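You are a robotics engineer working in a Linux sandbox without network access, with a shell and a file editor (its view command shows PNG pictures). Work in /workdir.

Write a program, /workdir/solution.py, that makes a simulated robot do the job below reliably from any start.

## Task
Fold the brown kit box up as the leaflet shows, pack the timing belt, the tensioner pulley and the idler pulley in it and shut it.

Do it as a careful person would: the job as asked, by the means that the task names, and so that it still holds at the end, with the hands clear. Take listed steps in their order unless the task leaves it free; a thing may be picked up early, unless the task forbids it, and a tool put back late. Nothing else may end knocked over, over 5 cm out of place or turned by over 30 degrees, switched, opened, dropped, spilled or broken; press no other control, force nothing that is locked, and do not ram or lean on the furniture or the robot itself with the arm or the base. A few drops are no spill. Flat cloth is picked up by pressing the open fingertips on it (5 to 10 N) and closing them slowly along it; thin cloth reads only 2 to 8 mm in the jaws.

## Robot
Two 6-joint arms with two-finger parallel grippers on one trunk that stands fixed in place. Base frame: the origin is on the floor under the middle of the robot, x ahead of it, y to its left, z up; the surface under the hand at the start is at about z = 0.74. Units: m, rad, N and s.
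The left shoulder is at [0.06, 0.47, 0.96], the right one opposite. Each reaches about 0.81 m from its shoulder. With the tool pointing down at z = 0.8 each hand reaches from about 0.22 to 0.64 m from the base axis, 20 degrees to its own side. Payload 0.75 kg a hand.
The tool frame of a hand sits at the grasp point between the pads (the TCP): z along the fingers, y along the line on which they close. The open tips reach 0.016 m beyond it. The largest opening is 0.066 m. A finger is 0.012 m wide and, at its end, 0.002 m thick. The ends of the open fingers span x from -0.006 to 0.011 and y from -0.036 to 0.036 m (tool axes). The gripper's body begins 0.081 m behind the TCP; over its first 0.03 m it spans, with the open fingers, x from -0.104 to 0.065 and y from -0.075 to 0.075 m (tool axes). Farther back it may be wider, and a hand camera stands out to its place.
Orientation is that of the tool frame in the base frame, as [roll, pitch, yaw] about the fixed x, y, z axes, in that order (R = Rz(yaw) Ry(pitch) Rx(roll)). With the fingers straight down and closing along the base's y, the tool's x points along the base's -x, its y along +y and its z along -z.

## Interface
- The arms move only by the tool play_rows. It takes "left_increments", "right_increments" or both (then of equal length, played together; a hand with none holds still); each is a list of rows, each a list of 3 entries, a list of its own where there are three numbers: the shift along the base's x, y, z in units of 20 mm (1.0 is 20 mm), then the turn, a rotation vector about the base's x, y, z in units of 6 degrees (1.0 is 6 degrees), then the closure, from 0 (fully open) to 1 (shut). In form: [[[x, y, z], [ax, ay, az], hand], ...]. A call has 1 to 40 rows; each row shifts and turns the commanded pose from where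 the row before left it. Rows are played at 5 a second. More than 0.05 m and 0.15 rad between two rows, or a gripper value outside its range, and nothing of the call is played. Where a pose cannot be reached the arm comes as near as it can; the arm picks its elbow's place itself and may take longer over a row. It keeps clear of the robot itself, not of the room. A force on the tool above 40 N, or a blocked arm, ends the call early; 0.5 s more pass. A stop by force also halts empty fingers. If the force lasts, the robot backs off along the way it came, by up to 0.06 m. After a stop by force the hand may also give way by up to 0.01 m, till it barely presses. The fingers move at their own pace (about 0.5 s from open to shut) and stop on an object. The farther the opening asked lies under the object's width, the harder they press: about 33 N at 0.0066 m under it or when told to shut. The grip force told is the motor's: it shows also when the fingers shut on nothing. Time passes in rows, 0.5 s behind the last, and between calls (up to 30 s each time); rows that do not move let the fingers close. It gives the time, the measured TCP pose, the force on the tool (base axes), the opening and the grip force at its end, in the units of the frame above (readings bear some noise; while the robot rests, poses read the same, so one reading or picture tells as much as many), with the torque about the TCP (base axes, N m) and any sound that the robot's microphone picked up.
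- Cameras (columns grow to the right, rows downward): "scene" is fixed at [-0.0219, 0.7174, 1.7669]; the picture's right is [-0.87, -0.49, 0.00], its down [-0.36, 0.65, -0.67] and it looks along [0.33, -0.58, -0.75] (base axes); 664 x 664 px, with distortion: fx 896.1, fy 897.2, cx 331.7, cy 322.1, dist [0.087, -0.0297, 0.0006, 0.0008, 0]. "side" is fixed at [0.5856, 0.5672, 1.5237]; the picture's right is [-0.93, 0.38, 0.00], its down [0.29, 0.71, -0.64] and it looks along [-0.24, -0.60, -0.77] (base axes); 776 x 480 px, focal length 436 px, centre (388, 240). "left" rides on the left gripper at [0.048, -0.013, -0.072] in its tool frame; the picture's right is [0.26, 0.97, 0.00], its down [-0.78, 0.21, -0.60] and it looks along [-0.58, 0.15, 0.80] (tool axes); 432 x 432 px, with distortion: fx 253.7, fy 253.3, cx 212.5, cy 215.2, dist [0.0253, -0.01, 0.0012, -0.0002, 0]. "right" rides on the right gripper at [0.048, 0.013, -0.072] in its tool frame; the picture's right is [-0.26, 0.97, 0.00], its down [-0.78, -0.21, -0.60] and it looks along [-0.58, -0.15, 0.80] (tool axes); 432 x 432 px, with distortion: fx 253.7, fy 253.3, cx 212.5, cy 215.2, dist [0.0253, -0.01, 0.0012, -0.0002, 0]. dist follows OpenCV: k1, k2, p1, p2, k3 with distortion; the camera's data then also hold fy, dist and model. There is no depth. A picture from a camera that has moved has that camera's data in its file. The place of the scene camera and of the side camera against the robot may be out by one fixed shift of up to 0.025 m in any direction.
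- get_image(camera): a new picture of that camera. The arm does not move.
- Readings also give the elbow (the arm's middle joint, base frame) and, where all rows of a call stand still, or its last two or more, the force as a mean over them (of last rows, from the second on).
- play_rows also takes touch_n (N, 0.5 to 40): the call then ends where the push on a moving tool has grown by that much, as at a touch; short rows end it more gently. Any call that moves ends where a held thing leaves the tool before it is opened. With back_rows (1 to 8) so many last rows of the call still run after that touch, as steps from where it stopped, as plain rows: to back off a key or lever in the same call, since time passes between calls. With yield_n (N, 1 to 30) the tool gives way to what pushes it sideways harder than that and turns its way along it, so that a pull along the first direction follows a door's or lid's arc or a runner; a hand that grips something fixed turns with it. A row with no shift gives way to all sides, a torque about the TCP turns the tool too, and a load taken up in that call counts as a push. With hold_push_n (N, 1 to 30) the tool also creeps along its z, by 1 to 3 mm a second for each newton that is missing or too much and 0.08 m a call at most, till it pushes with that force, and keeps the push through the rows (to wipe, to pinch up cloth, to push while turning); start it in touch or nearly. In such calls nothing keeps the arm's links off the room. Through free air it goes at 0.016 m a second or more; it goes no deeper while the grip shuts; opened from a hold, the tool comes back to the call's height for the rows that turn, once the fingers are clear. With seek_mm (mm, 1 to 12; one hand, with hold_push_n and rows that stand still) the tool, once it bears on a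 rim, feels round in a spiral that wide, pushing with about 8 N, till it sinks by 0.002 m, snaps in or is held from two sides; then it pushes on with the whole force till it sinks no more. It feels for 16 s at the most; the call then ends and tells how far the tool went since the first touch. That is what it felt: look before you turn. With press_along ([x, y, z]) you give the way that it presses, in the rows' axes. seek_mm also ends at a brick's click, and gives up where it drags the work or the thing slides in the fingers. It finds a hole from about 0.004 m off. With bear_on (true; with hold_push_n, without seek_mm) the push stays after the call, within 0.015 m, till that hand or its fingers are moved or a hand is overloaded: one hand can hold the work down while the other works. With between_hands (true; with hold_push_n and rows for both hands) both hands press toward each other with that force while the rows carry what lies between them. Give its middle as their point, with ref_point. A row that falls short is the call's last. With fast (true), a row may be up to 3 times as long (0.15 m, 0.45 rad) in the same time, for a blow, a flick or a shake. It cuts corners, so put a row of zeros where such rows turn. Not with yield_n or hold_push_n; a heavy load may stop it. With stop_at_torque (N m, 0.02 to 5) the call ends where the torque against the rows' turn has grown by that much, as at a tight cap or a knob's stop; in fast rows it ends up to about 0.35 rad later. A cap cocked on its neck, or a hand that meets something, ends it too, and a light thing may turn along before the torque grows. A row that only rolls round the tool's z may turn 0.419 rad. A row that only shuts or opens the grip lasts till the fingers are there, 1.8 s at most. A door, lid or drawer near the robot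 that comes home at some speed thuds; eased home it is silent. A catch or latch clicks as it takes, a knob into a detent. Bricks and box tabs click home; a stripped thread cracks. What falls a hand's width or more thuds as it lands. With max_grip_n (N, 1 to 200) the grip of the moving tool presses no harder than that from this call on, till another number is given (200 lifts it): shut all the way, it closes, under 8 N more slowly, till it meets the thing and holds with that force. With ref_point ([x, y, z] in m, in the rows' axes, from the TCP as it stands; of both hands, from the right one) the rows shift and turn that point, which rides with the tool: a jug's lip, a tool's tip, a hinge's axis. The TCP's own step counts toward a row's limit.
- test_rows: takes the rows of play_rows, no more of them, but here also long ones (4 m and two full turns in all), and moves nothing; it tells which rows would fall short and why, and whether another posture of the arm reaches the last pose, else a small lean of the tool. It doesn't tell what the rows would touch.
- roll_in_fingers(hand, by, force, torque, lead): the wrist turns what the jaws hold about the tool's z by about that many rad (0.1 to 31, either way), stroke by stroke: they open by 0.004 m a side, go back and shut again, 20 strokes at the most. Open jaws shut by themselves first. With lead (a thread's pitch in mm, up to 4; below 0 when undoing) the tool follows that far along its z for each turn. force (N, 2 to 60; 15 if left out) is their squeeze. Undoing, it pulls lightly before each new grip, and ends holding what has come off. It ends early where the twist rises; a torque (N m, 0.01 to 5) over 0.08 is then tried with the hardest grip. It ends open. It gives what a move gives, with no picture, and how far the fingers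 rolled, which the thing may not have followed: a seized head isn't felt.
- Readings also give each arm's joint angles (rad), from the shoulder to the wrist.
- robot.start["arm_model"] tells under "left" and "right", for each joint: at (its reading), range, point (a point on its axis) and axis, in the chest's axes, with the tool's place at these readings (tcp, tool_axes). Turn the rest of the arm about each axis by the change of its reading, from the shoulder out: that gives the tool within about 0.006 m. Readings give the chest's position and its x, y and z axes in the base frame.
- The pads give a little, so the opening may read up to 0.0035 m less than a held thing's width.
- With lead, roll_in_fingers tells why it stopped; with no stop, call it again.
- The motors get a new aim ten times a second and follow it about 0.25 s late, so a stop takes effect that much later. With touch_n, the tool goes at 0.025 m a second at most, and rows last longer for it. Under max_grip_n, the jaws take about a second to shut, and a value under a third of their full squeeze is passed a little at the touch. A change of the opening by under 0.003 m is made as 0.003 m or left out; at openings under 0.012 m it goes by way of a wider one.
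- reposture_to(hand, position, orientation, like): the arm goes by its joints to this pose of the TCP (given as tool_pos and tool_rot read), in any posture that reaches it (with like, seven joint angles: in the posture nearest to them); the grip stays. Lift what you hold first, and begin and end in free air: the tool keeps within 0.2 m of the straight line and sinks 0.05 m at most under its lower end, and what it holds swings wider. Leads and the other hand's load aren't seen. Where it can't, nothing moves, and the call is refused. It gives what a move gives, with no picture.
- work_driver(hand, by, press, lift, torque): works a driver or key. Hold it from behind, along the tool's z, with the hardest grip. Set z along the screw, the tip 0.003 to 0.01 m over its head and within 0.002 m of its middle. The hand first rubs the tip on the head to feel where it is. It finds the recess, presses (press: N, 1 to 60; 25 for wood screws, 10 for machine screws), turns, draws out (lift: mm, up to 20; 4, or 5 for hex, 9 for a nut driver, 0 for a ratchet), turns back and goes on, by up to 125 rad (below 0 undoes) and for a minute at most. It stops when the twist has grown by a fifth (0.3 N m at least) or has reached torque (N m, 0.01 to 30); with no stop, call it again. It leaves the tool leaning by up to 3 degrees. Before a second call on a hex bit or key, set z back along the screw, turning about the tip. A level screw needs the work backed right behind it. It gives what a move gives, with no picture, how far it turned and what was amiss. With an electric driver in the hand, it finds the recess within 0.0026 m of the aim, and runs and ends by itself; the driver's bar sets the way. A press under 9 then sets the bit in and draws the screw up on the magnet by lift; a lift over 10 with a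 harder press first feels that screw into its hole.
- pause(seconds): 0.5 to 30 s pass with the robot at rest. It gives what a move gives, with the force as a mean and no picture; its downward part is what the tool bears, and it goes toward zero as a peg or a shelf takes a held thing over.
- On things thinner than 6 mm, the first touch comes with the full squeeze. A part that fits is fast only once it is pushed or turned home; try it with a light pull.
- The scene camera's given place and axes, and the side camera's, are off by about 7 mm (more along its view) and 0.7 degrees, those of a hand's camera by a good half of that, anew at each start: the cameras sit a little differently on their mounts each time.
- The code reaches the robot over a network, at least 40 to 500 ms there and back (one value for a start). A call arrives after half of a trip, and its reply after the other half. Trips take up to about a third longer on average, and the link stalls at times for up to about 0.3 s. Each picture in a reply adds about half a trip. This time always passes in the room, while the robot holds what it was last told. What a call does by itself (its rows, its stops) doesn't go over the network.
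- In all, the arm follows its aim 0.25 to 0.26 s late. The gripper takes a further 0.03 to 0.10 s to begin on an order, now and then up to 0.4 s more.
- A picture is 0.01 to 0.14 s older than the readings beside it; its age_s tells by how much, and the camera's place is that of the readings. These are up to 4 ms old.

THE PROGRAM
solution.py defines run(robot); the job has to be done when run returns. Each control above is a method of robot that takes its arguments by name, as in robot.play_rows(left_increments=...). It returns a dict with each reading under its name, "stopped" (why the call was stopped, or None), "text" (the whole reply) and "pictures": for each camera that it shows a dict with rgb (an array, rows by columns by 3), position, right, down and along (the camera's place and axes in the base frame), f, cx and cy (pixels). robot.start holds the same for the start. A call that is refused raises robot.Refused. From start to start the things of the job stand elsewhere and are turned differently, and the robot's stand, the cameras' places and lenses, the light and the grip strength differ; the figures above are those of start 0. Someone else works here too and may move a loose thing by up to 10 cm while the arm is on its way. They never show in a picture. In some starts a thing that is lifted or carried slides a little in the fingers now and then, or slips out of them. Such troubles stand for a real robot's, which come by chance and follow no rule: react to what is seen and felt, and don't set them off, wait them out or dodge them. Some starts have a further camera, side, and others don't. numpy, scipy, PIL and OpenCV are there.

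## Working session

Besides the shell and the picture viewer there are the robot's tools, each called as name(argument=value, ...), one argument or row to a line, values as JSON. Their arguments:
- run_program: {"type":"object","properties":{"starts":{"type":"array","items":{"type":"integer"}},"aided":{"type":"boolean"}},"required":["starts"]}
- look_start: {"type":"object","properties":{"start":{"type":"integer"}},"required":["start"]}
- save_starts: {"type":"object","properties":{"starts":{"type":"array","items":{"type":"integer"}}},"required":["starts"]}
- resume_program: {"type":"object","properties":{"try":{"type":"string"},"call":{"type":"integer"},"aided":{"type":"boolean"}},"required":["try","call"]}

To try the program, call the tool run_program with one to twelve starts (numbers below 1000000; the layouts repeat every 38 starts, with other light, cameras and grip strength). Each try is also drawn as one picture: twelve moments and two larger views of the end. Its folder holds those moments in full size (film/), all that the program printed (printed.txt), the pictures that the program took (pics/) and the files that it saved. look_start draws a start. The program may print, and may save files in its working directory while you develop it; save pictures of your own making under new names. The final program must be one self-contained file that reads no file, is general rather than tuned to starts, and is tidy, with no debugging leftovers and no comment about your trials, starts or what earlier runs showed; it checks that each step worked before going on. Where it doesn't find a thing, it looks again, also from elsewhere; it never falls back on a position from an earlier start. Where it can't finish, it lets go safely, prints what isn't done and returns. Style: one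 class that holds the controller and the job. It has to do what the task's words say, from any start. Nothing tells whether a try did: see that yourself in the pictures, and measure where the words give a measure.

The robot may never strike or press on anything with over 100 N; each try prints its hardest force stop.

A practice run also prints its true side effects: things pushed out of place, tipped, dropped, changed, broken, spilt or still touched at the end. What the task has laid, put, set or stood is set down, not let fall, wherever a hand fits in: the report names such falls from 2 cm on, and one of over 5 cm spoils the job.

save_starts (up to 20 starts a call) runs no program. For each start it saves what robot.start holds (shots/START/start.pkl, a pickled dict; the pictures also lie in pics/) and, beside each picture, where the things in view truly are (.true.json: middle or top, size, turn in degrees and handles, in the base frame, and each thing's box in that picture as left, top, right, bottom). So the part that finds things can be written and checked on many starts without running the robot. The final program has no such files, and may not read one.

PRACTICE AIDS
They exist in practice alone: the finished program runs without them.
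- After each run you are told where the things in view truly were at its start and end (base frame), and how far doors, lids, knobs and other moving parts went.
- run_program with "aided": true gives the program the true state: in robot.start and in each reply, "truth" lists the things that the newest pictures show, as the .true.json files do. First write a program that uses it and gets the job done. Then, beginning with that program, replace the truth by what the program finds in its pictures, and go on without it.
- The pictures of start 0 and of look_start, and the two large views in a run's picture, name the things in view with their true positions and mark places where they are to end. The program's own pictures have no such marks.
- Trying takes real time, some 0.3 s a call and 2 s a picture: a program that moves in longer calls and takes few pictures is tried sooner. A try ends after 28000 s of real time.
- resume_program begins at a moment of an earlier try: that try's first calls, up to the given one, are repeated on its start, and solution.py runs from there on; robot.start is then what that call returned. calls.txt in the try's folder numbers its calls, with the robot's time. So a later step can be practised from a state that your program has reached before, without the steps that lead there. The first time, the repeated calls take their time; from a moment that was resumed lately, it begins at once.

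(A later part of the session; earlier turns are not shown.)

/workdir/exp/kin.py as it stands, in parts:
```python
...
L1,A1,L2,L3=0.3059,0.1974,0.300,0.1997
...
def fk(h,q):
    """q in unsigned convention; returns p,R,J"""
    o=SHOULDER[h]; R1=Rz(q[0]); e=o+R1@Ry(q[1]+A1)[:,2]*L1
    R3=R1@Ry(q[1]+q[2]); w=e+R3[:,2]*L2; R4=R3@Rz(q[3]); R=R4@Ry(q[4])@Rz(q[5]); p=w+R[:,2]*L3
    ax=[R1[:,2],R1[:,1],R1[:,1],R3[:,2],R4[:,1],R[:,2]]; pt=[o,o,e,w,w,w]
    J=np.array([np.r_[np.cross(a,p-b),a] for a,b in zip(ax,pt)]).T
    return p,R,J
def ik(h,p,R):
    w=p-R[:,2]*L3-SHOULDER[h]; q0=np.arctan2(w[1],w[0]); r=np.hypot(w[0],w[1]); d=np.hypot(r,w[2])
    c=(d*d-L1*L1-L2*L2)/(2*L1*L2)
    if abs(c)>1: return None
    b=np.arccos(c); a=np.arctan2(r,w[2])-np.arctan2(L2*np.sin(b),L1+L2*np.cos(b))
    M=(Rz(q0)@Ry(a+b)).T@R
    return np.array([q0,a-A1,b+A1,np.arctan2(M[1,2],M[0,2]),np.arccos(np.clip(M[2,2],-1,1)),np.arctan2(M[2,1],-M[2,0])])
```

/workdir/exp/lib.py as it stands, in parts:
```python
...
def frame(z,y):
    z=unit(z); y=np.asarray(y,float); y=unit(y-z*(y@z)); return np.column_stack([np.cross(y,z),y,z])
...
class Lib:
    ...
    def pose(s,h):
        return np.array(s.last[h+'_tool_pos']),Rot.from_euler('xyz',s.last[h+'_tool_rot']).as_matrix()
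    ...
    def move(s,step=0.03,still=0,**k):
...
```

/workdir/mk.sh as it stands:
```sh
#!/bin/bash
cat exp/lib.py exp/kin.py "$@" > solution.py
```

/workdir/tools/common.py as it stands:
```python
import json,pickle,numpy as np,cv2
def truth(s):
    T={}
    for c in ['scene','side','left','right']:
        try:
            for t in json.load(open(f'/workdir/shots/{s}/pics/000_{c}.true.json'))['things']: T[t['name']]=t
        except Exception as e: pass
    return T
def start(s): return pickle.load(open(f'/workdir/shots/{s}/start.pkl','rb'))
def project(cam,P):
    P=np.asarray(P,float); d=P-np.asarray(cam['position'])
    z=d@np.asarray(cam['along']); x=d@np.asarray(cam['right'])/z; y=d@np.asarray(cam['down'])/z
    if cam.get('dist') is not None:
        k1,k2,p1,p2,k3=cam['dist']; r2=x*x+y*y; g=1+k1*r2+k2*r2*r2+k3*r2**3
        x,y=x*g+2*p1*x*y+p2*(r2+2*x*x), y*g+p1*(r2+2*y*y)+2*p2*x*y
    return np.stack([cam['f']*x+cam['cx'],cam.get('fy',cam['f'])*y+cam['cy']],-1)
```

View /workdir/v/a.png

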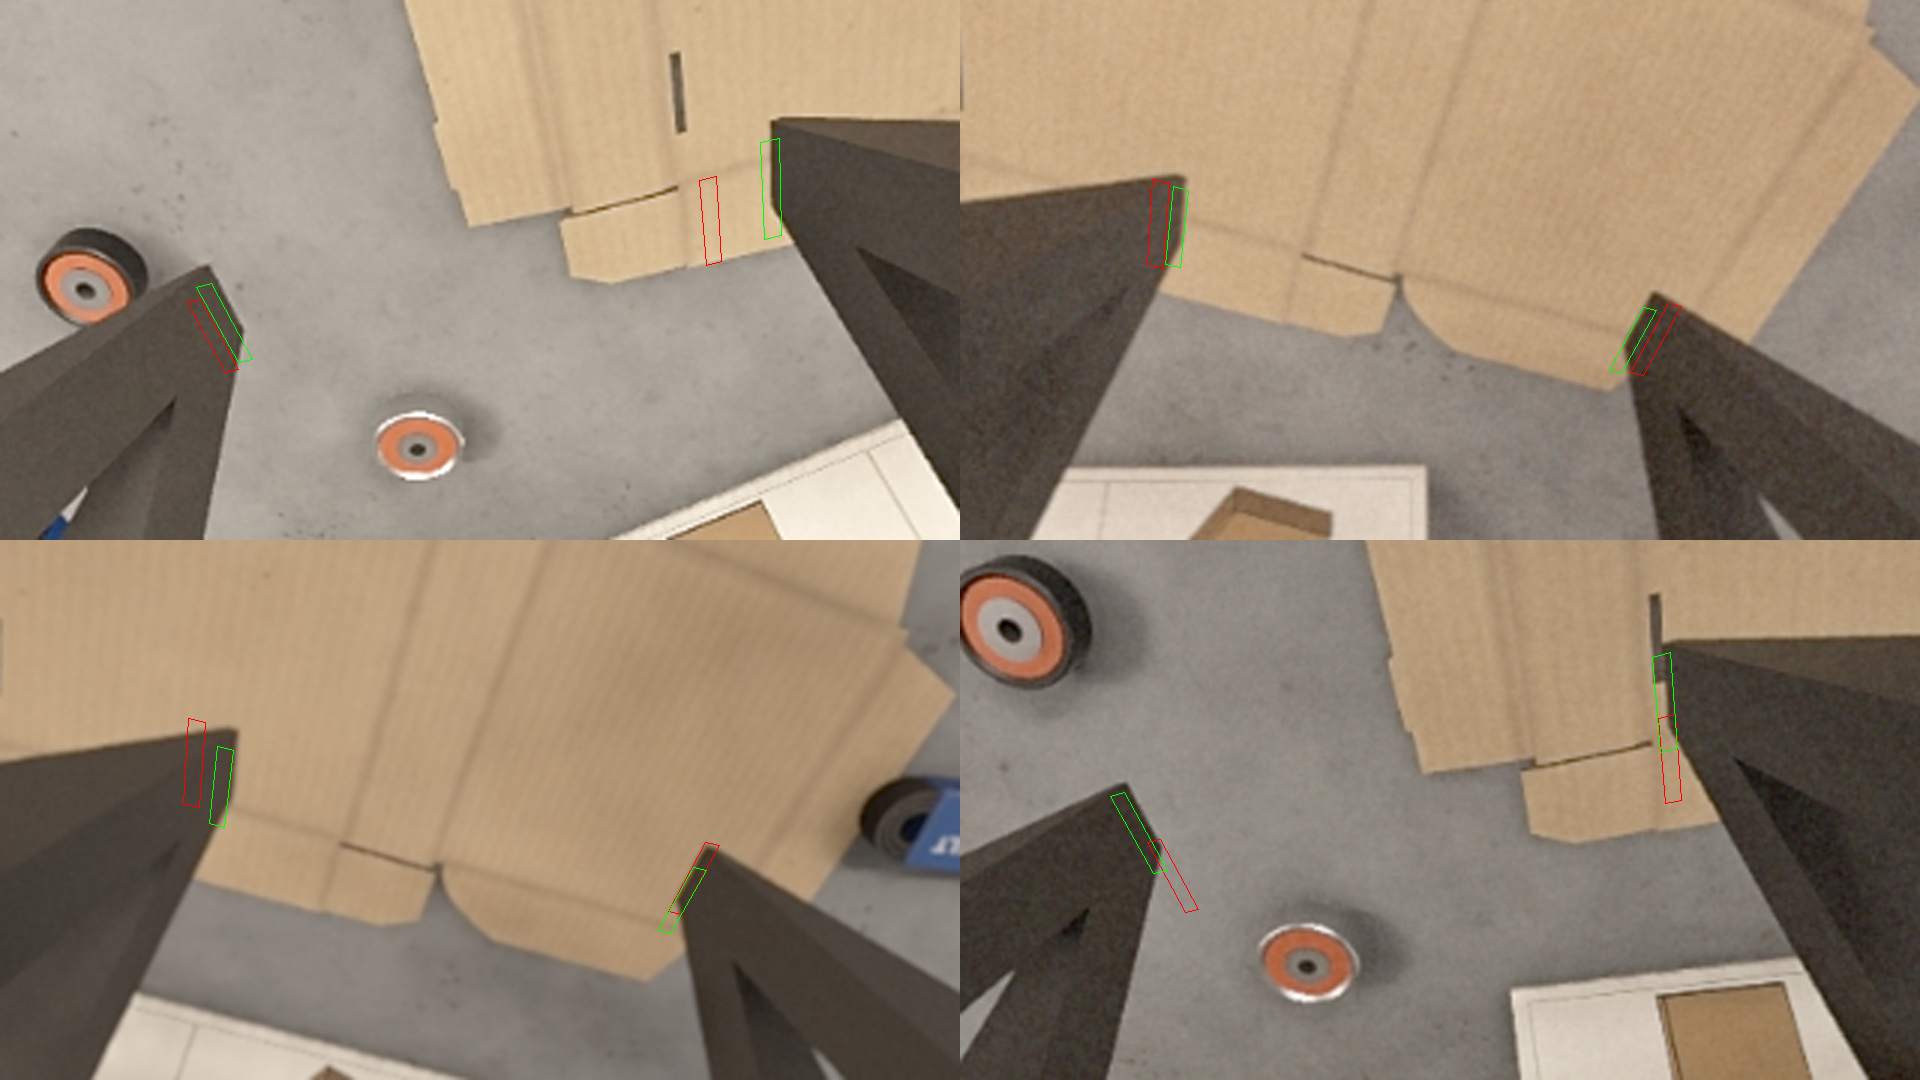

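```bash
cd /workdir; cat > exp/e4.py <<'E'
def run(robot):
    s=Lib(robot); rng=np.random.default_rng(1); out=[]
    s.move(left=([0.3,0.35,0.95],frame([0,0,-1],[0,1,0]),0),right=([0.3,-0.35,0.95],frame([0,0,-1],[0,1,0]),0))
    for p,z,az in (([0.3,0.3,0.83],[0,0,-1],0),([0.38,0.2,0.82],[0.1,-0.3,-1],0.3),([0.42,0.12,0.82],[0.1,-0.2,-1],-0.8),([0.5,0.12,0.82],[0.3,-0.5,-1],-1.0),([0.3,0.12,0.83],[0.3,-0.1,-1],-1.5)):
        Q={}
        for h,m in (('left',1),('right',-1)):
            Q[h]=ik(h,np.array(p)*[1,m,1],frame(np.array(z)*[1,m,1],[-np.sin(az*m),np.cos(az*m),0]))
        s.move(**{h:fk(h,Q[h])[:2] for h in Q})
        sg=np.ones(6)
        for k in range(10):
            sg=-sg if k%2 else rng.choice([-1,1],6)
            s.move(step=0.02,**{h:fk(h,Q[h]+sg*0.04)[:2] for h in Q})
            for rep in range(2):
                for h in Q: out.append((h,rep,Q[h]+sg*0.04,ik(h,*s.pose(h)),sg,np.r_[s.last[h+'_contact_force'],s.last[h+'_ft_torque']]))
                if rep==0: s.move(left=(None,),still=2)
    import pickle; pickle.dump(out,open('lag.pkl','wb'))
E
./mk.sh exp/e4.py
```

```text
(no output)
```

run_program(
  starts=[4,13],
)

```text
start 4: the program ran to its end; ended at 154 s after 106 calls; force stops 0; side effects: none; picture: runs/006_start4/film.png
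truly, at the start (base frame, m): brown kit box middle [0.396, -0.035, 0.741], turned -1.0 degrees; timing belt middle [0.674, 0.403, 0.751], turned -91.0 degrees; brown kit box inside top [0.396, -0.033, 0.743], turned -1.0 degrees; tensioner pulley middle [0.603, -0.294, 0.751], turned -123.0 degrees; idler pulley middle [0.453, -0.418, 0.751], turned -69.0 degrees; brown kit box inner wall middle [0.393, -0.205, 0.741], turned to 0.0 degrees (shut 90.0, open 0.0); brown kit box wall top middle [0.393, -0.178, 0.741], turned to -0.0 degrees (shut 90.0, open 0.0); brown kit box front wall middle [0.394, -0.151, 0.741], turned to -0.0 degrees (shut 90.0, open 0.0); brown kit box back wall middle [0.398, 0.081, 0.741], turned to -0.0 degrees (shut 90.0, open 0.0); brown kit box left front ear middle [0.273, -0.15, 0.741], turned to -0.0 degrees (shut 90.0, open 0.0); brown kit box left back ear middle [0.277, 0.082, 0.741], turned to 0.0 degrees (shut 90.0, open 0.0); brown kit box left side middle [0.275, -0.033, 0.741], turned to 0.0 degrees (shut 90.0, open 0.0); brown kit box lid middle [0.4, 0.191, 0.741], turned to 0.0 degrees (shut 90.0, open 0.0); brown kit box left lid wing middle [0.289, 0.196, 0.741], turned to 0.0 degrees (shut 90.0, open 0.0); brown kit box right front ear middle [0.514, -0.154, 0.741], turned to -0.0 degrees (shut 90.0, open 0.0); brown kit box right back ear middle [0.518, 0.078, 0.741], turned to 0.0 degrees (shut 90.0, open 0.0)
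truly, at the end (base frame, m): brown kit box middle [0.396, -0.035, 0.741], turned -1.0 degrees; timing belt middle [0.674, 0.403, 0.751], turned -91.0 degrees; brown kit box inside top [0.396, -0.033, 0.743], turned -1.0 degrees; tensioner pulley middle [0.603, -0.294, 0.751], turned -123.0 degrees; idler pulley middle [0.453, -0.418, 0.751], turned -69.0 degrees; brown kit box left side middle [0.275, -0.033, 0.741], turned to 0.0 degrees (shut 90.0, open 0.0); brown kit box left back ear middle [0.277, 0.082, 0.741], turned to 0.0 degrees (shut 90.0, open 0.0); brown kit box left front ear middle [0.273, -0.15, 0.741], turned to -0.0 degrees (shut 90.0, open 0.0); brown kit box back wall middle [0.398, 0.081, 0.741], turned to -0.0 degrees (shut 90.0, open 0.0); brown kit box left lid wing middle [0.289, 0.196, 0.741], turned to 0.0 degrees (shut 90.0, open 0.0); brown kit box lid middle [0.4, 0.191, 0.741], turned to 0.0 degrees (shut 90.0, open 0.0); brown kit box front wall middle [0.394, -0.151, 0.741], turned to -0.0 degrees (shut 90.0, open 0.0); brown kit box wall top middle [0.393, -0.178, 0.741], turned to -0.0 degrees (shut 90.0, open 0.0); brown kit box inner wall middle [0.393, -0.205, 0.741], turned to 0.0 degrees (shut 90.0, open 0.0); brown kit box right back ear middle [0.518, 0.078, 0.741], turned to 0.0 degrees (shut 90.0, open 0.0); brown kit box lid flap middle [0.401, 0.297, 0.741], turned to 0.0 degrees (shut 90.0, open 0.0)
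truly, parts that move: brown kit box inner wall turns from 90 (shut) to 0 (open) degrees: 0 at the start, 0 to 0 on the way, 0 at the end; brown kit box wall top turns from 90 (shut) to 0 (open) degrees: -0 at the start, -0 to -0 on the way, -0 at the end; brown kit box front wall turns from 90 (shut) to 0 (open) degrees: -0 at the start, -0 to -0 on the way, -0 at the end; brown kit box back wall turns from 90 (shut) to 0 (open) degrees: -0 at the start, -0 to -0 on the way, -0 at the end; brown kit box left front ear turns from 90 (shut) to 0 (open) degrees: -0 at the start, -0 to -0 on the way, -0 at the end; brown kit box left back ear turns from 90 (shut) to 0 (open) degrees: 0 at the start, 0 to 0 on the way, 0 at the end; brown kit box left side turns from 90 (shut) to 0 (open) degrees: 0 at the start, 0 to 0 on the way, 0 at the end; brown kit box lid turns from 90 (shut) to 0 (open) degrees: 0 at the start, 0 to 0 on the way, 0 at the end

start 13: the program ran to its end; ended at 137 s after 106 calls; force stops 0; side effects: none; picture: runs/006_start13/film.png
truly, at the start (base frame, m): brown kit box middle [0.397, -0.019, 0.741], turned -2.0 degrees; timing belt middle [0.386, 0.394, 0.752], turned -81.0 degrees; brown kit box inside top [0.397, -0.017, 0.743], turned -2.0 degrees; tensioner pulley middle [0.565, -0.297, 0.751], turned 34.0 degrees; idler pulley middle [0.375, -0.354, 0.751], turned 100.0 degrees; brown kit box inner wall middle [0.392, -0.189, 0.741], turned to 0.0 degrees (shut 90.0, open 0.0); brown kit box wall top middle [0.392, -0.162, 0.741], turned to 0.0 degrees (shut 90.0, open 0.0); brown kit box front wall middle [0.393, -0.135, 0.741], turned to -0.0 degrees (shut 90.0, open 0.0); brown kit box left front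 ear middle [0.273, -0.133, 0.741], turned to 0.0 degrees (shut 90.0, open 0.0); brown kit box right front ear middle [0.514, -0.14, 0.741], turned to -0.0 degrees (shut 90.0, open 0.0); brown kit box back wall middle [0.4, 0.097, 0.741], turned to -0.0 degrees (shut 90.0, open 0.0); brown kit box left back ear middle [0.28, 0.1, 0.741], turned to 0.0 degrees (shut 90.0, open 0.0); brown kit box left side middle [0.276, -0.015, 0.741], turned to 0.0 degrees (shut 90.0, open 0.0); brown kit box lid middle [0.403, 0.207, 0.741], turned to -0.0 degrees (shut 90.0, open 0.0); brown kit box left lid wing middle [0.293, 0.214, 0.741], turned to 0.0 degrees (shut 90.0, open 0.0); brown kit box right side middle [0.517, -0.022, 0.741], turned to -0.0 degrees (shut 90.0, open 0.0)
truly, at the end (base frame, m): brown kit box middle [0.397, -0.019, 0.741], turned -2.0 degrees; timing belt middle [0.386, 0.394, 0.752], turned -81.0 degrees; brown kit box inside top [0.397, -0.017, 0.743], turned -2.0 degrees; tensioner pulley middle [0.565, -0.297, 0.751], turned 34.0 degrees; idler pulley middle [0.375, -0.354, 0.751], turned 100.0 degrees; brown kit box left front ear middle [0.273, -0.133, 0.741], turned to 0.0 degrees (shut 90.0, open 0.0); brown kit box left back ear middle [0.28, 0.1, 0.741], turned to 0.0 degrees (shut 90.0, open 0.0); brown kit box left side middle [0.276, -0.015, 0.741], turned to 0.0 degrees (shut 90.0, open 0.0); brown kit box back wall middle [0.4, 0.097, 0.741], turned to -0.0 degrees (shut 90.0, open 0.0); brown kit box left lid wing middle [0.293, 0.214, 0.741], turned to 0.0 degrees (shut 90.0, open 0.0); brown kit box front wall middle [0.393, -0.135, 0.741], turned to -0.0 degrees (shut 90.0, open 0.0); brown kit box lid middle [0.403, 0.207,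 0.741], turned to -0.0 degrees (shut 90.0, open 0.0); brown kit box wall top middle [0.392, -0.162, 0.741], turned to 0.0 degrees (shut 90.0, open 0.0); brown kit box inner wall middle [0.392, -0.189, 0.741], turned to 0.0 degrees (shut 90.0, open 0.0); brown kit box right back ear middle [0.52, 0.093, 0.741], turned to 0.0 degrees (shut 90.0, open 0.0); brown kit box right lid wing middle [0.514, 0.207, 0.741], turned to 0.0 degrees (shut 90.0, open 0.0)
truly, parts that move: brown kit box inner wall turns from 90 (shut) to 0 (open) degrees: 0 at the start, 0 to 0 on the way, 0 at the end; brown kit box wall top turns from 90 (shut) to 0 (open) degrees: 0 at the start, 0 to 0 on the way, 0 at the end; brown kit box front wall turns from 90 (shut) to 0 (open) degrees: -0 at the start, -0 to -0 on the way, -0 at the end; brown kit box left front ear turns from 90 (shut) to 0 (open) degrees: 0 at the start, 0 to 0 on the way, 0 at the end; brown kit box right front ear turns from 90 (shut) to 0 (open) degrees: -0 at the start, -0 to -0 on the way, -0 at the end; brown kit box back wall turns from 90 (shut) to 0 (open) degrees: -0 at the start, -0 to -0 on the way, -0 at the end; brown kit box left back ear turns from 90 (shut) to 0 (open) degrees: 0 at the start, 0 to 0 on the way, 0 at the end; brown kit box left side turns from 90 (shut) to 0 (open) degrees: 0 at the start, 0 to 0 on the way, 0 at the end
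```

```bash
cd /workdir; cat > tools/t6.py <<'E'
import pickle,numpy as np
exec(open('exp/lib.py').read()); exec(open('exp/kin.py').read())
np.set_printoptions(precision=0)
for st in (4,13):
  O=pickle.load(open(f'runs/006_start{st}/lag.pkl','rb'))
  for h in ('left','right'):
    A=[o for o in O if o[0]==h]
    for k in range(5):
        s=''
        for rep in (0,1):
            B=[o for o in A[k*20+2:(k+1)*20] if o[1]==rep]
            D=np.array([o[3]-o[2] for o in B])*1e3; S=np.array([o[4] for o in B])
            up=np.array([D[S[:,j]>0,j].mean() for j in range(6)]); dn=np.array([D[S[:,j]<0,j].mean() for j in range(6)])
            sd=np.array([D[S[:,j]>0,j].std()+D[S[:,j]<0,j].std() for j in range(6)])/2
            s+=f' mid {(up+dn)/2} lag {(dn-up)/2} sd {sd}' if rep==0 else f' lag2 {(dn-up)/2}'
        print(st,h[0],np.array2string(B[0][2],precision=1),s)
E
python3 tools/t6.py
```

```text
4 l [-0.6  0.1  2.3 -0.   0.8 -0.6]  mid [  6. -29.  17. -11.   7.  13.] lag [ 4.  9.  7.  5. -0.  4.] sd [4. 3. 4. 3. 5. 3.] lag2 [ 3.  9.  6.  4. -1.  3.]
4 l [-0.6  0.4  2.  -0.3  0.6 -0.6]  mid [ -1. -20.  21.   3.  -3.  -4.] lag [ 5. 10.  8.  7.  4.  6.] sd [3. 4. 4. 5. 2. 7.] lag2 [4. 9. 7. 5. 3. 4.]
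4 l [-0.7  0.5  1.6 -0.1  0.8  0.1]  mid [  7.  -3.  14. -29.   7.  27.] lag [ 5. 13.  4.  4.  2.  6.] sd [2. 3. 4. 3. 4. 5.] lag2 [ 5. 12.  3.  2.  2.  6.]
4 l [-0.6  0.6  1.5 -0.5  0.5  0.7]  mid [  7.   0.  13. -38.  19.  36.] lag [ 3. 13.  9.  3.  2.  5.] sd [3. 3. 5. 4. 5. 5.] lag2 [ 3. 12.  8.  1.  3.  4.]
4 l [-1.1  0.4  1.9  0.4  0.6  0.1]  mid [  7. -13.   9. -51.  11.  52.] lag [ 6. 10.  5.  5.  3.  8.] sd [2. 3. 3. 5. 4. 6.] lag2 [5. 9. 4. 4. 1. 6.]
4 r [ 0.7  0.1  2.3 -0.   0.8  0.7]  mid [ -2. -21.  13.   5.   4.  -7.] lag [6. 9. 9. 3. 1. 2.] sd [4. 3. 4. 4. 4. 5.] lag2 [5. 8. 7. 3. 0. 2.]
4 r [0.7 0.4 2.  0.4 0.6 0.7]  mid [ 2. -9. 16. -5. -5.  8.] lag [ 1. 11.  7.  4.  3.  2.] sd [1. 4. 4. 5. 3. 5.] lag2 [ 1. 10.  5.  2.  3.  2.]
4 r [ 0.8  0.5  1.6  0.2  0.8 -0.2]  mid [-10.   4.   9.  26.   5. -29.] lag [ 4. 12.  7.  4.  3.  5.] sd [2. 4. 5. 2. 3. 5.] lag2 [ 3. 10.  6.  3.  1.  4.]
4 r [ 0.6  0.6  1.5  0.4  0.5 -0.8]  mid [ -7.  15.  -1.  38.  22. -42.] lag [ 5. 15.  3.  1.  3.  7.] sd [1. 3. 6. 5. 6. 6.] lag2 [ 4. 14.  2.  2.  3.  7.]
4 r [ 1.   0.4  1.9 -0.3  0.6 -0.2]  mid [-13.  -0.   1.  48.   6. -60.] lag [5. 8. 8. 4. 3. 1.] sd [3. 2. 4. 7. 3. 8.] lag2 [5. 8. 7. 3. 2. 0.]
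13 l [-0.6  0.1  2.3 -0.   0.8 -0.6]  mid [  5. -28.  14. -12.  10.  14.] lag [ 6. 10.  6.  4.  1.  2.] sd [2. 3. 3. 2. 3. 5.] lag2 [6. 9. 5. 3. 0. 2.]
13 l [-0.6  0.4  2.  -0.3  0.6 -0.6]  mid [ -2. -17.  22.  -2.  -4.  -2.] lag [ 6. 12.  7.  4.  4.  2.] sd [2. 4. 5. 4. 3. 6.] lag2 [ 5. 11.  6.  5.  3.  1.]
13 l [-0.7  0.5  1.6 -0.1  0.8  0.1]  mid [  9.  -1.  10. -28.  11.  29.] lag [ 4. 15.  6.  2.  0.  3.] sd [2. 2. 6. 3. 5. 2.] lag2 [ 4. 14.  4.  1. -2.  4.]
13 l [-0.6  0.6  1.5 -0.5  0.5  0.7]  mid [  8.   5.   9. -39.  23.  39.] lag [ 5. 14.  6.  5.  3.  7.] sd [2. 3. 5. 6. 5. 4.] lag2 [ 4. 13.  6.  3.  2.  5.]
13 l [-1.1  0.4  1.9  0.4  0.6  0.1]  mid [ 11. -11.   7. -56.  16.  60.] lag [ 5. 13.  8.  3.  1.  5.] sd [1. 3. 4. 3. 4. 4.] lag2 [ 5. 11.  7.  1. -1.  3.]
13 r [ 0.7  0.1  2.3 -0.   0.8  0.7]  mid [ -1. -18.  10.   5.   4.  -5.] lag [7. 8. 6. 4. 1. 2.] sd [1. 4. 3. 2. 3. 6.] lag2 [6. 8. 5. 4. 1. 1.]
13 r [0.7 0.4 2.  0.4 0.6 0.7]  mid [ 4. -9. 13. -8. -4. 12.] lag [ 3. 10.  7.  0.  4. -0.] sd [2. 1. 3. 7. 4. 7.] lag2 [ 3.  9.  6. -1.  3. -1.]
13 r [ 0.8  0.5  1.6  0.2  0.8 -0.2]  mid [ -7.   6.   7.  25.   3. -26.] lag [ 4. 13.  7.  4.  5.  1.] sd [2. 2. 5. 4. 4. 5.] lag2 [ 5. 12.  5.  4.  2. -0.]
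13 r [ 0.6  0.6  1.5  0.4  0.5 -0.8]  mid [ -7.  14.  -2.  38.  21. -40.] lag [ 4. 15.  4.  4.  4.  3.] sd [1. 3. 3. 6. 3. 6.] lag2 [ 3. 14.  3.  3.  3.  3.]
13 r [ 1.   0.4  1.9 -0.3  0.6 -0.2]  mid [-14.   2.  -2.  50.   6. -60.] lag [ 4. 13.  6.  5.  3.  0.] sd [1. 2. 4. 7. 3. 8.] lag2 [ 3. 12.  5.  3.  1.  2.]
```

```bash
cd /workdir; cat > tools/t6.py <<'E'
import pickle,numpy as np,sys
sys.path.insert(0,'tools')
from common import *
from scipy.optimize import least_squares
exec(open('exp/lib.py').read()); exec(open('exp/kin.py').read())
np.set_printoptions(precision=1)
def grav(q):
    J=fk('right',q)[2]
    return np.sin(q[1]+A1),np.sin(q[1]+q[2]),-J[2,3]/L3,-J[2,4]/L3
for st in (4,13):
  O=pickle.load(open(f'runs/006_start{st}/lag.pkl','rb')); d=start(st)
  for h in ('left','right'):
    A=[o for o in O if o[0]==h and o[1]==0]; A=[a for i,a in enumerate(A) if i%10]
    R0=Rot.from_euler('xyz',d[h+'_tool_rot']).as_matrix()
    def res(x):
        out=[]
        for o in A:
            p,R,_=fk(h,o[2]); qc=ik(h,p+x[:3],R@R0.T@Rot.from_rotvec(x[3:6]).as_matrix()@np.diag([-1,1,-1]))
            a,b,c,e=grav(qc)
            m=np.array([0,x[6]*a+x[7]*b+x[8]*e,x[9]*b+x[10]*e,x[11]*c,x[12]*e,0])-o[4]*(x[13:19]+np.array([0,x[19]*a,0,0,0,0]))
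            out.append(o[3]-qc-m)
        return np.ravel(out)
    r=least_squares(res,np.zeros(20)); x=r.x*1e3
    print(st,h,'p0',x[:3],'r0',x[3:6],'sag',x[6:13],'lag',x[13:],'res',r.fun.reshape(-1,6).std(0)*1e3)
E
python3 tools/t6.py
```

```text
4 left p0 [-0.3 -0.1  9.8] r0 [ 0.3 -1.8 -4.5] sag [23.8  4.3 -4.8 12.6  0.   6.7 -2.5] lag [4.2 7.7 7.2 3.6 2.6 5.7 6.4] res [3.8 3.2 4.9 5.1 4.4 6.6]
4 right p0 [2.4 1.9 7.5] r0 [ 2.6 -1.   6.7] sag [ 24.8  -4.4  18.3  21.7 -20.1   7.1   8.5] lag [3.9 5.3 7.8 2.3 2.2 4.8 9.2] res [2.9 3.5 5.1 4.4 4.3 5.5]
13 left p0 [ 0.1 -0.3 10.3] r0 [-1.7 -0.3 -4.5] sag [26.9  4.4 -0.6 11.3  1.8  7.1  2.4] lag [5.2 8.3 7.5 2.5 1.9 4.  8.2] res [2.1 2.7 4.9 3.9 4.2 4.5]
13 right p0 [2.  2.1 8.4] r0 [ 2.8 -2.8  5.7] sag [ 22.8   5.    6.4  15.5 -14.2   8.8   5.5] lag [3.9 5.7 6.7 2.4 3.1 2.6 9.9] res [2.  3.1 3.4 5.1 3.7 5.8]
```

```bash
cd /workdir; mkdir -p src; cat > src/00_head.py <<'E'
"""Folds the kit box up, packs the belt and the two pulleys in it and shuts it."""
import cv2
import numpy as np
from scipy.optimize import least_squares
from scipy.spatial.transform import Rotation

HANDS = ("left", "right")
BENCH = 0.74
UP = np.array([0.0, 0.0, 1.0])
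MM = 0.001

# The arms: shoulder, links, and how far each joint trails its command.
SHOULDER = {"left": np.array([0.06, 0.47, 0.96]), "right": np.array([0.06, -0.47, 0.96])}
UPPER_ARM, CRANK, FOREARM, HAND = 0.3059, 0.1974, 0.300, 0.1997
JOINT_LAG = np.array([4.3, 6.7, 7.3, 2.7, 2.5, 4.3]) * 1e-3
JOINT_STIFFNESS = np.array([250.0, 265.0, 227.0, 40.0, 40.0, 20.0])
OPENING = 0.066
TIP = np.array([0.0025, 0.0, 0.016])

# The blank, in mm.  Box frame: u across, v from the front wall to the lid, w up.
CARD = 3.0
OUTLINE = [(0, -193.4), (90.8, -193.4), (93.8, -146.3), (93.8, -139.6), (99, -139.6), (99, -148.9),
           (132.6, -148.9), (143, -128), (143, -88.2), (144.7, -88.2), (144.7, 88.2), (143, 88.2),
           (143, 124.6), (132.8, 144.9), (94, 144.9), (105, 151), (118, 165), (132, 189), (132, 291.2),
           (92, 306.8), (92, 312.6), (87.5, 312.6), (75.8, 352.8), (0, 352.8)]
RIM = [((0, -193.4), (32, -193.4)), ((91, -191), (93.3, -151)), ((102, -148.9), (130, -148.9)),
       ((134.5, -145), (142, -130)), ((142.9, -125), (142.9, -92)), ((144.7, -85), (144.7, 85)),
       ((142.9, 92), (142.9, 121)), ((142, 126.5), (134.5, 141.5)), ((130, 144.9), (103, 144.9)),
       ((132, 192), (132, 289)), ((130, 292), (96, 305.3)), ((86.5, 316), (76.5, 350.5)),
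       ((72, 352.8), (0, 352.8))]


def unit(v):
    v = np.asarray(v, float)
    return v / np.linalg.norm(v)


def turn(rotvec):
    return cv2.Rodrigues(np.asarray(rotvec, float))[0]


def rotvec(R):
    return Rotation.from_matrix(R).as_rotvec()


def rot_z(a):
    c, s = np.cos(a), np.sin(a)
    return np.array([[c, -s, 0], [s, c, 0], [0, 0, 1.0]])


def rot_y(a):
    c, s = np.cos(a), np.sin(a)
    return np.array([[c, 0, s], [0, 1.0, 0], [-s, 0, c]])


def tool_axes(fingers, closing):
    """The tool's orientation, from the way that its fingers point and the line on which they close."""
    z = unit(fingers)
    y = unit(np.asarray(closing, float) - z * (z @ closing))
    return np.column_stack([np.cross(y, z), y, z])


class Trouble(Exception):
    """A step didn't work."""


class KitBoxJob:
    def __init__(self, robot):
        self.robot = robot
        self.reading = dict(robot.start)
        self.command = {}
        self.aim = {}
        self.side = {h: np.zeros(6) for h in HANDS}
        self.trim = {h: np.zeros(6) for h in HANDS}
        self.closure = {h: 0.0 for h in HANDS}
        self.fixed = [c for c in ("scene", "side") if c in robot.start["pictures"]]
        self.errors = {c: np.zeros(15 if c in HANDS else 6) for c in (*HANDS, *self.fixed)}
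        self.box = None
        self.sightings = []
E
cat > src/10_arm.py <<'E'

    # ---------------------------------------------------------------- kinematics

    @staticmethod
    def forward(hand, q):
        upper = rot_z(q[0]) @ rot_y(q[1] + CRANK)
        fore = rot_z(q[0]) @ rot_y(q[1] + q[2])
        R = fore @ rot_z(q[3]) @ rot_y(q[4]) @ rot_z(q[5])
        return SHOULDER[hand] + upper[:, 2] * UPPER_ARM + fore[:, 2] * FOREARM + R[:, 2] * HAND, R

    @staticmethod
    def inverse(hand, p, R):
        """The joint angles for a pose; the arm points at a wrist place that it cannot reach."""
        w = p - R[:, 2] * HAND - SHOULDER[hand]
        bend = np.arccos(np.clip((w @ w - UPPER_ARM ** 2 - FOREARM ** 2) / (2 * UPPER_ARM * FOREARM), -1, 1))
        waist = np.arctan2(w[1], w[0])
        lean = (np.arctan2(np.hypot(w[0], w[1]), w[2])
                - np.arctan2(FOREARM * np.sin(bend), UPPER_ARM + FOREARM * np.cos(bend)))
        M = (rot_z(waist) @ rot_y(lean + bend)).T @ R
        return np.array([waist, lean - CRANK, bend + CRANK, np.arctan2(M[1, 2], M[0, 2]),
                         np.arccos(np.clip(M[2, 2], -1, 1)), np.arctan2(M[2, 1], -M[2, 0])])

    def jacobian(self, hand, q):
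        p = self.forward(hand, q)[0]
        return np.column_stack([(self.forward(hand, q + d)[0] - p) / 1e-5 for d in np.eye(6) * 1e-5])

    def read_pose(self, hand):
        return (np.array(self.reading[hand + "_tool_pos"]),
                Rotation.from_euler("xyz", self.reading[hand + "_tool_rot"]).as_matrix())

    def joints(self, hand):
        return self.inverse(hand, *self.read_pose(hand))

    def corrected(self, hand, q, errors=None):
        """Where the tool truly is when its joints read q."""
        e = self.errors[hand] if errors is None else errors
        p, R = self.forward(hand, q + e[6:12])
        return p + e[12:15], R

    def pose(self, hand):
        return self.corrected(hand, self.joints(hand))

    def joints_for(self, hand, p, R):
        e = self.errors[hand]
        return self.inverse(hand, p - e[12:15], R) - e[6:12]

    # -------------------------------------------------------------------- motion

    def note(self, reply):
        self.reading.update(reply)
        return reply

    def wake(self):
        """Brings both arms to their resting poses, from where their commands are known exactly."""
        for hand in HANDS:
            p, R = self.rest_pose(hand)
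            self.note(self.robot.reposture_to(hand=hand, position=p.tolist(),
                                              orientation=Rotation.from_matrix(R).as_euler("xyz").tolist()))
            self.command[hand] = (p, R)
            self.aim[hand] = self.joints(hand)

    @staticmethod
    def rest_pose(hand):
        return SHOULDER[hand] * [0, 1, 0] + [0.33, 0, 0.98], tool_axes(-UP, [0, 1, 0])

    def lead(self, hand, q):
        """What a joint's command needs beyond q against the arm's weight and its friction."""
        reach = np.sin(q[1] + CRANK)
        sag = np.array([0, 0.0245 * reach + 0.003, 0.015 * np.sin(q[1] + q[2]), 0, 0, 0])
        return self.side[hand] * (JOINT_LAG + [0, 0.0085 * reach, 0, 0, 0, 0]) - sag + self.trim[hand]

    def commands_for(self, hand, poses, push):
        out = []
        for p, R in poses:
            q = self.joints_for(hand, p, R)
            self.side[hand] = np.clip(self.side[hand] + (q - self.aim[hand]) / 0.001, -1, 1)
            self.aim[hand] = q
            strain = self.jacobian(hand, q).T @ push / JOINT_STIFFNESS if push is not None else 0
            out.append(self.forward(hand, q + self.lead(hand, q) + strain))
        return out

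    def play(self, commands, **options):
        """Plays commanded poses, {hand: [(p, R), ...]}; says whether they ran to their end."""
        count = max(len(c) for c in commands.values())
        for first in range(0, count, 40):
            rows = {}
            for hand, poses in commands.items():
                rows[hand + "_increments"] = []
                for i in range(first, min(first + 40, count)):
                    (p0, R0), (p, R) = self.command[hand], poses[min(i, len(poses) - 1)]
                    rows[hand + "_increments"].append([((p - p0) / 0.02).tolist(),
                                                       (rotvec(R @ R0.T) / np.radians(6)).tolist(),
                                                       float(self.closure[hand])])
                    self.command[hand] = (p, R)
            reply = self.note(self.robot.play_rows(**rows, **options))
            if reply["stopped"]:
                print("stopped:", reply["stopped"])
                for hand in commands:
                    self.command[hand] = self.read_pose(hand)
                    self.aim[hand] = self.joints(hand)
                return False
        return True

    def between(self, hand, poses, step):
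        """The way from the hand's aim through these poses, cut into rows."""
        p0, R0 = self.corrected(hand, self.aim[hand])
        out = []
        for p, R in poses:
            w = rotvec(R @ R0.T)
            n = int(max(1, np.ceil(np.linalg.norm(p - p0) / step), np.ceil(np.linalg.norm(w) / 0.1)))
            out += [(p0 + (p - p0) * k / n, turn(w * k / n) @ R0) for k in range(1, n + 1)]
            p0, R0 = p, R
        return out

    def move(self, hand, *poses, step=0.025, push=None, **options):
        return self.play({hand: self.commands_for(hand, self.between(hand, poses, step), push)}, **options)

    def move_both(self, step=0.025, **ways):
        return self.play({h: self.commands_for(h, self.between(h, way, step), None) for h, way in ways.items()})

    def settle(self, hand, within=0.001, tries=5):
        """In free air: takes out what is left between the hand and its aim."""
        goal, R = self.corrected(hand, self.aim[hand])
        for _ in range(tries):
            if np.linalg.norm(self.pose(hand)[0] - goal) < within:
                return True
            miss = self.aim[hand] - self.joints(hand)
            self.trim[hand] = np.clip(self.trim[hand] + miss, -0.02, 0.02)
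            back = miss * self.side[hand] < -0.0012
            self.side[hand] = np.where(back, self.side[hand] + 0.8 * np.sign(miss), self.side[hand])
            self.move(hand, (goal, R))
        return np.linalg.norm(self.pose(hand)[0] - goal) < within

    def set_grip(self, hand, closure, **options):
        self.closure[hand] = closure
        self.play({hand: [self.command[hand]] * 2}, **options)
E
cat > src/20_cam.py <<'E'

    # ------------------------------------------------------------------- cameras

    def look(self, name):
        """A new picture; a hand's camera comes with the arm's joints and its place on the tool."""
        picture = dict(self.robot.get_image(camera=name)["pictures"][name], name=name)
        picture["axes"] = np.column_stack([picture["right"], picture["down"], picture["along"]])
        if name in HANDS:
            p, R = self.read_pose(name)
            picture.update(joints=self.joints(name), position=R.T @ (picture["position"] - p),
                           axes=R.T @ picture["axes"])
        return picture

    def viewpoint(self, picture, errors=None):
        name = picture["name"]
        e = self.errors[name] if errors is None else errors
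        position, axes = picture["position"] + e[:3], turn(e[3:6]) @ picture["axes"]
        if name in HANDS:
            p, R = self.corrected(name, picture["joints"], e)
            return p + R @ position, R @ axes
        return position, axes

    def project(self, picture, points, view=None):
        """Pixels of points in the base frame; those behind the camera land far outside the picture."""
        position, axes = view or self.viewpoint(picture)
        d = (points - position) @ axes
        depth = np.maximum(d[..., 2], 1e-3)
        x, y = np.clip(d[..., 0] / depth, -1.6, 1.6), np.clip(d[..., 1] / depth, -1.6, 1.6)
        if picture.get("dist") is not None:
            k1, k2, p1, p2, k3 = picture["dist"]
            r2 = np.minimum(x * x + y * y, 1.5)
            g = 1 + r2 * (k1 + r2 * (k2 + r2 * k3))
            x, y = (x * g + 2 * p1 * x * y + p2 * (r2 + 2 * x * x), y * g + p1 * (r2 + 2 * y * y) + 2 * p2 * x * y)
        return np.stack([picture["f"] * x + picture["cx"], picture.get("fy", picture["f"]) * y + picture["cy"]], -1)

    @staticmethod
    def sample(image, pixels, outside=np.nan):
        pixels = pixels.astype(np.float32)
        return cv2.remap(image, pixels[..., 0], pixels[..., 1], cv2.INTER_LINEAR,
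                         borderMode=cv2.BORDER_CONSTANT, borderValue=(outside,) * 4)

    @staticmethod
    def colours(picture):
        """Per pixel: the brightness, and how brown it is, each blurred a little."""
        if "colours" not in picture:
            rgb = cv2.GaussianBlur(picture["rgb"].astype(np.float32), (0, 0), 0.7)
            picture["colours"] = rgb.max(2), rgb[..., 0] - 1.25 * rgb[..., 2], rgb
        return picture["colours"]

    def world(self, points, box=None):
        """Points of the box frame (mm) in the base frame (m)."""
        x, y, yaw = self.box if box is None else box
        return np.asarray(points, float) * MM @ rot_z(yaw).T + [x, y, BENCH]

    def local(self, points):
        return (np.asarray(points) - [self.box[0], self.box[1], BENCH]) @ rot_z(self.box[2]) / MM

    def heading(self, direction):
        return rot_z(self.box[2]) @ np.asarray(direction, float)

    # ------------------------------------------------------------ the flat blank

    def card_evidence(self, picture):
        """Per pixel: +1 on card, -1 on the bench and the like, 0 where it is too dark to tell."""
        bright, _, rgb = self.colours(picture)
        r, g, b = (rgb + 2).transpose(2, 0, 1)
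        warmth = np.log(r / b)
        lit = np.clip((bright - 45) / 25, 0, 1)
        greenness = np.log(g / b) / np.maximum(warmth, 0.05)
        card = np.clip((warmth - 0.42) / 0.08, -1, 1)
        return (np.where((card > 0) & ((greenness < 0.35) | (greenness > 0.8)), -1, card) * lit).astype(np.float32)

    def find_blank(self, pictures, near=None):
        """The pose (x, y, yaw) at which the blank's outline best covers the card in these pictures."""
        cell, half = 0.004, 100
        centre, span = ((0.45, 0.0), (0.3, 0.45)) if near is None else (near[:2], (0.12, 0.12))
        xs, ys = (c + cell * np.arange(-int(s / cell) - half, int(s / cell) + half + 1) for c, s in zip(centre, span))
        plane = np.stack([*np.meshgrid(xs, ys), np.full((len(ys), len(xs)), BENCH + CARD * MM)], -1)
        evidence = sum(self.sample(self.card_evidence(p), self.project(p, plane), 0) for p in pictures)
        outline = np.array([(u, v, 0) for u, v in OUTLINE] + [(-u, v, 0) for u, v in OUTLINE[::-1]])

        def match(yaw):
            shape = np.zeros((2 * half + 1,) * 2, np.uint8)
            corners = self.world(outline, (0, 0, yaw))[:, :2] / cell + half
            cv2.fillPoly(shape, [np.round(corners * 16).astype(np.int32)], 1, shift=4)
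            template = 2.0 * shape - cv2.dilate(shape, np.ones((11, 11), np.uint8))
            score = cv2.matchTemplate(evidence, template.astype(np.float32), cv2.TM_CCORR)
            row, column = np.unravel_index(score.argmax(), score.shape)
            return score[row, column] / shape.sum() / len(pictures), xs[column + half], ys[row + half], yaw

        coarse = np.arange(-180, 180, 4) if near is None else np.degrees(near[2]) + np.arange(-12, 13, 3)
        best = max(match(yaw) for yaw in np.radians(coarse))
        best = max(match(best[3] + d) for d in np.radians([-2, -1, 0, 1, 2]))
        return np.array(best[1:]), best[0]

    @staticmethod
    def rim_points():
        """Points along the flat blank's rim, and the outward direction at each."""
        points, outward = [], []
        for a, b in np.array(RIM, float):
            along = unit(b - a)
            for t in np.linspace(0, 1, max(2, int(np.linalg.norm(b - a) / 6))):
                for s in (1, -1):
                    u, v = a + (b - a) * t
                    points.append((s * u, v, CARD))
                    outward.append((s * along[1], -along[0], 0))
        return np.array(points), np.array(outward)

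    def trace_rim(self, picture, points, outward, box, radius):
        """Where the card ends near these rim points: (points, their pixels, the rim's normal there)."""
        bright, brown, _ = self.colours(picture)
        view = self.viewpoint(picture)
        facing = (self.world(outward, (0, 0, box[2])) - BENCH * UP) * (view[0] - self.world(points, box))
        points = points - np.outer(facing.sum(1) > 0, UP * CARD / 2)
        pixel, beyond, along = (self.project(picture, self.world(points + d, box), view)
                                for d in (0, outward, np.cross(UP, outward)))
        normal = (along - pixel)[:, ::-1] * [1, -1]
        normal /= np.linalg.norm(normal, axis=1, keepdims=True) + 1e-9
        normal *= np.sign(((beyond - pixel) * normal).sum(1))[:, None]
        offsets = np.arange(-radius - 4, radius + 4.01, 0.5)
        line = pixel[:, None] + normal[:, None] * offsets[:, None]
        profile, light = self.sample(brown, line), self.sample(bright, line)
        drop = np.nan_to_num(profile[:, 6:-10] - profile[:, 10:-6])
        i, k = np.arange(len(points)), drop[:, 1:-1].argmax(1) + 1
        curve = np.minimum(drop[i, k - 1] - 2 * drop[i, k] + drop[i, k + 1], -1e-6)
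        offset = offsets[k + 8] + 0.25 * (drop[i, k - 1] - drop[i, k + 1]) / curve
        seen = (drop[i, k] > 12) & (light[i, k + 16] > 0.33 * light[i, k]) & (profile[i, k + 16] < 0.4 * profile[i, k])
        return points[seen], (pixel + normal * offset[:, None])[seen], normal[seen]

    def rim_misses(self, picture, trace, box, errors):
        points, pixels, normal = trace
        return ((self.project(picture, self.world(points, box), self.viewpoint(picture, errors)) - pixels) * normal).sum(1)

    # --------------------------------------------------------------- calibration

    @staticmethod
    def error_sizes(name):
        """How far a camera's mount, and for a hand also its joints and its shoulder, may be out."""
        if name in HANDS:
            return np.r_[[0.006] * 3, [0.01] * 3, [0.012] * 3, [0.03] * 3, [0.002] * 3]
        return np.r_[[0.02] * 3, [0.015] * 3]

    def sight_blank(self, name):
        """Takes a picture of the flat blank and traces its rim; says whether enough of it was seen."""
        picture = self.look(name)
        box, _ = self.find_blank([picture], self.box)
        known, sizes = self.errors[name], self.error_sizes(name)[:6] * (4 if name in HANDS else 1)
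        rim = self.rim_points()
        x = np.r_[box, np.zeros(6)]
        for radius in (14, 9, 5, 3):
            self.errors[name] = np.r_[known[:6] + x[3:], known[6:]]
            trace = self.trace_rim(picture, *rim, x[:3], radius)
            self.errors[name] = known
            if len(trace[0]) < 25:
                return False
            fit = least_squares(lambda x: np.r_[self.rim_misses(picture, trace, x[:3], np.r_[known[:6] + x[3:], known[6:]]),
                                                x[3:] / sizes], x, loss="cauchy", f_scale=radius / 5, x_scale=0.01)
            x = fit.x
        good = np.abs(fit.fun[:-6]) < 1.0
        if good.sum() < 25 or good.mean() < 0.7:
            return False
        self.sightings.append((picture, [part[good] for part in trace]))
        return True

    def calibrate(self):
        """Fits the blank's pose and the errors of all cameras and joints to all sightings together."""
        names = list(self.errors)
        cuts = np.cumsum([3] + [len(self.errors[n]) for n in names])
        sizes = np.concatenate([self.error_sizes(n) for n in names])

        def misses(x):
            errors = dict(zip(names, np.split(x, cuts)[1:]))
            return np.concatenate([self.rim_misses(p, trace, x[:3], errors[p["name"]]) * np.sqrt(25 / len(trace[0]))
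                                   for p, trace in self.sightings] + [0.5 * x[3:] / sizes])

        x = np.concatenate([self.box] + [self.errors[n] for n in names])
        fit = least_squares(misses, x, loss="soft_l1", x_scale=0.01)
        self.box = fit.x[:3]
        self.errors = dict(zip(names, np.split(fit.x, cuts)[1:]))
        return np.sqrt(np.mean(fit.fun[:-len(sizes)] ** 2))

    def survey(self):
        """Finds the blank, then looks at it from both hands to learn where they truly are."""
        self.box, score = self.find_blank([self.look(name) for name in self.fixed])
        for name in self.fixed:
            self.sight_blank(name)
        for hand, m in (("right", -1), ("left", 1)):
            middle = self.world((0, 60, 0))
            for place, lean, roll in (((-0.04, 0.16, 0.17), (0.0, -0.1), 0.0), ((-0.03, 0.10, 0.13), (0.1, -0.5), -1.6),
                                      ((0.00, 0.08, 0.10), (0.3, -0.7), 1.3), ((-0.10, 0.10, 0.12), (0.5, -0.2), -2.6),
                                      ((-0.10, 0.12, 0.10), (-0.2, -0.6), 0.7), ((0.02, 0.14, 0.09), (0.6, -0.3), -0.9)):
                R = tool_axes((lean[0], m * lean[1], -1), (-np.sin(m * roll), np.cos(roll), 0))
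                p = np.array([np.clip(middle[0], 0.38, 0.44), np.clip(middle[1], -0.04, 0.04), BENCH]) + np.multiply(place, (1, m, 1))
                self.move(hand, (p, R), (p, R))
                print(hand, self.sight_blank(hand), np.round(self.joints(hand), 1), len(self.sightings[-1][1][0]))
            self.move(hand, self.rest_pose(hand))
        print("calibrated", self.calibrate())
E
cat > src/90_dev.py <<'E'


import pickle, base64, zlib
np.set_printoptions(precision=1, suppress=True, linewidth=200)
class Dev(KitBoxJob):
    def __init__(s, robot):
        s.truth = {}; s.npic = 0; s.piclog = []
        super().__init__(robot) if 'pictures' in robot.start and 'scene' in robot.start['pictures'] else None
        s.robot = robot; s.reading = dict(robot.start); s.note(robot.start)
    def note(s, r):
        for t in r.get('truth') or []: s.truth[t['name'].replace('brown kit box ', '')] = t
        return super().note(r)
    def look(s, name):
        g = s.robot.get_image
        class Rb:
            def get_image(_, camera):
                r = g(camera=camera); s.note({'truth': r.get('truth')}); return r
        rb = s.robot; s.robot = Rb()
        try: p = super().look(name)
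        finally: s.robot = rb
        s.piclog.append((dict(p), dict(s.truth), s.state()))
        return p
    def state(s):
        import copy
        return copy.deepcopy({k: v for k, v in s.__dict__.items() if k not in ('robot', 'sightings', 'piclog', 'reading', 'truth')})
    def mark(s, tag):
        s.note(s.robot.pause(seconds=0.5))
        pickle.dump((s.reading['t'], s.state()), open(f'state_{tag}.pkl', 'wb'))
    def restore(s):
        s.__dict__.update(pickle.loads(zlib.decompress(base64.b64decode(STATE)))); s.sightings = []
    def dump(s):
        pickle.dump(s.piclog, open('pics.pkl', 'wb'))
    def tip(s, h, f=0):
        p, R = s.pose(h); return p + R @ (TIP + [0, f * s.reading[h + '_finger_gap'] / 2, 0])
    def rep(s, tag, h=None, f=0, names=()):
        b = s.truth.get('brown kit box')
        o = f'{tag}:'
        if h: o += f" tip {s.local(s.tip(h, f))} F {np.array(s.reading[h + '_contact_force'])}"
        if b: o += f" box {np.round(s.local(b['centre']))} {b['yaw'] - np.degrees(s.box[2]):.0f} t{b['tilt']}"
        o += ' | ' + ' '.join(f"{s.truth[n]['now']:.0f}" if n in s.truth else '?' for n in names)
        print(o)
    def at(s, point, R, f=0, gap=OPENING):
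        return s.world(point) - R @ (TIP + [0, f * gap / 2, 0]), R
def run(robot):
    s = Dev(robot)
    try: experiment(s)
    finally: s.dump()
E
cat > mk.py <<'E'
#!/usr/bin/env python3
"""mk.py exp.py [run tag]: builds solution.py; with run+tag embeds that state and prints the call to resume at"""
import sys,glob,pickle,zlib,base64
src=''.join(open(f).read() for f in sorted(glob.glob('/workdir/src/[0-8]*.py')))
if sys.argv[1]=='final':
    src+=open('/workdir/src/99_run.py').read()
else:
    src+=open('/workdir/src/90_dev.py').read()+open(sys.argv[1]).read()
    if len(sys.argv)>2:
        t,st=pickle.load(open(f'/workdir/runs/{sys.argv[2]}/state_{sys.argv[3]}.pkl','rb'))
        src+='\nSTATE=%r\n'%base64.b64encode(zlib.compress(pickle.dumps(st)))
        L=[l.split() for l in open(f'/workdir/runs/{sys.argv[2]}/calls.txt')]
        print('resume',sys.argv[2],[l for l in L if l[3]=='pause' and abs(float(l[1])-t)<0.15])
open('/workdir/solution.py','w').write(src); compile(src,'solution.py','exec')
E
chmod +x mk.py; cat > exp/e5.py <<'E'
def experiment(s):
    s.wake(); s.survey()
    print(s.box*[1e3,1e3,57.3])
    for n,e in s.errors.items(): print(n,e[:3]*1e3,np.degrees(e[3:6]),np.degrees(e[6:12]),e[12:]*1e3)
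    s.mark('cal')
E
./mk.py exp/e5.py
```

```text
(no output)
```

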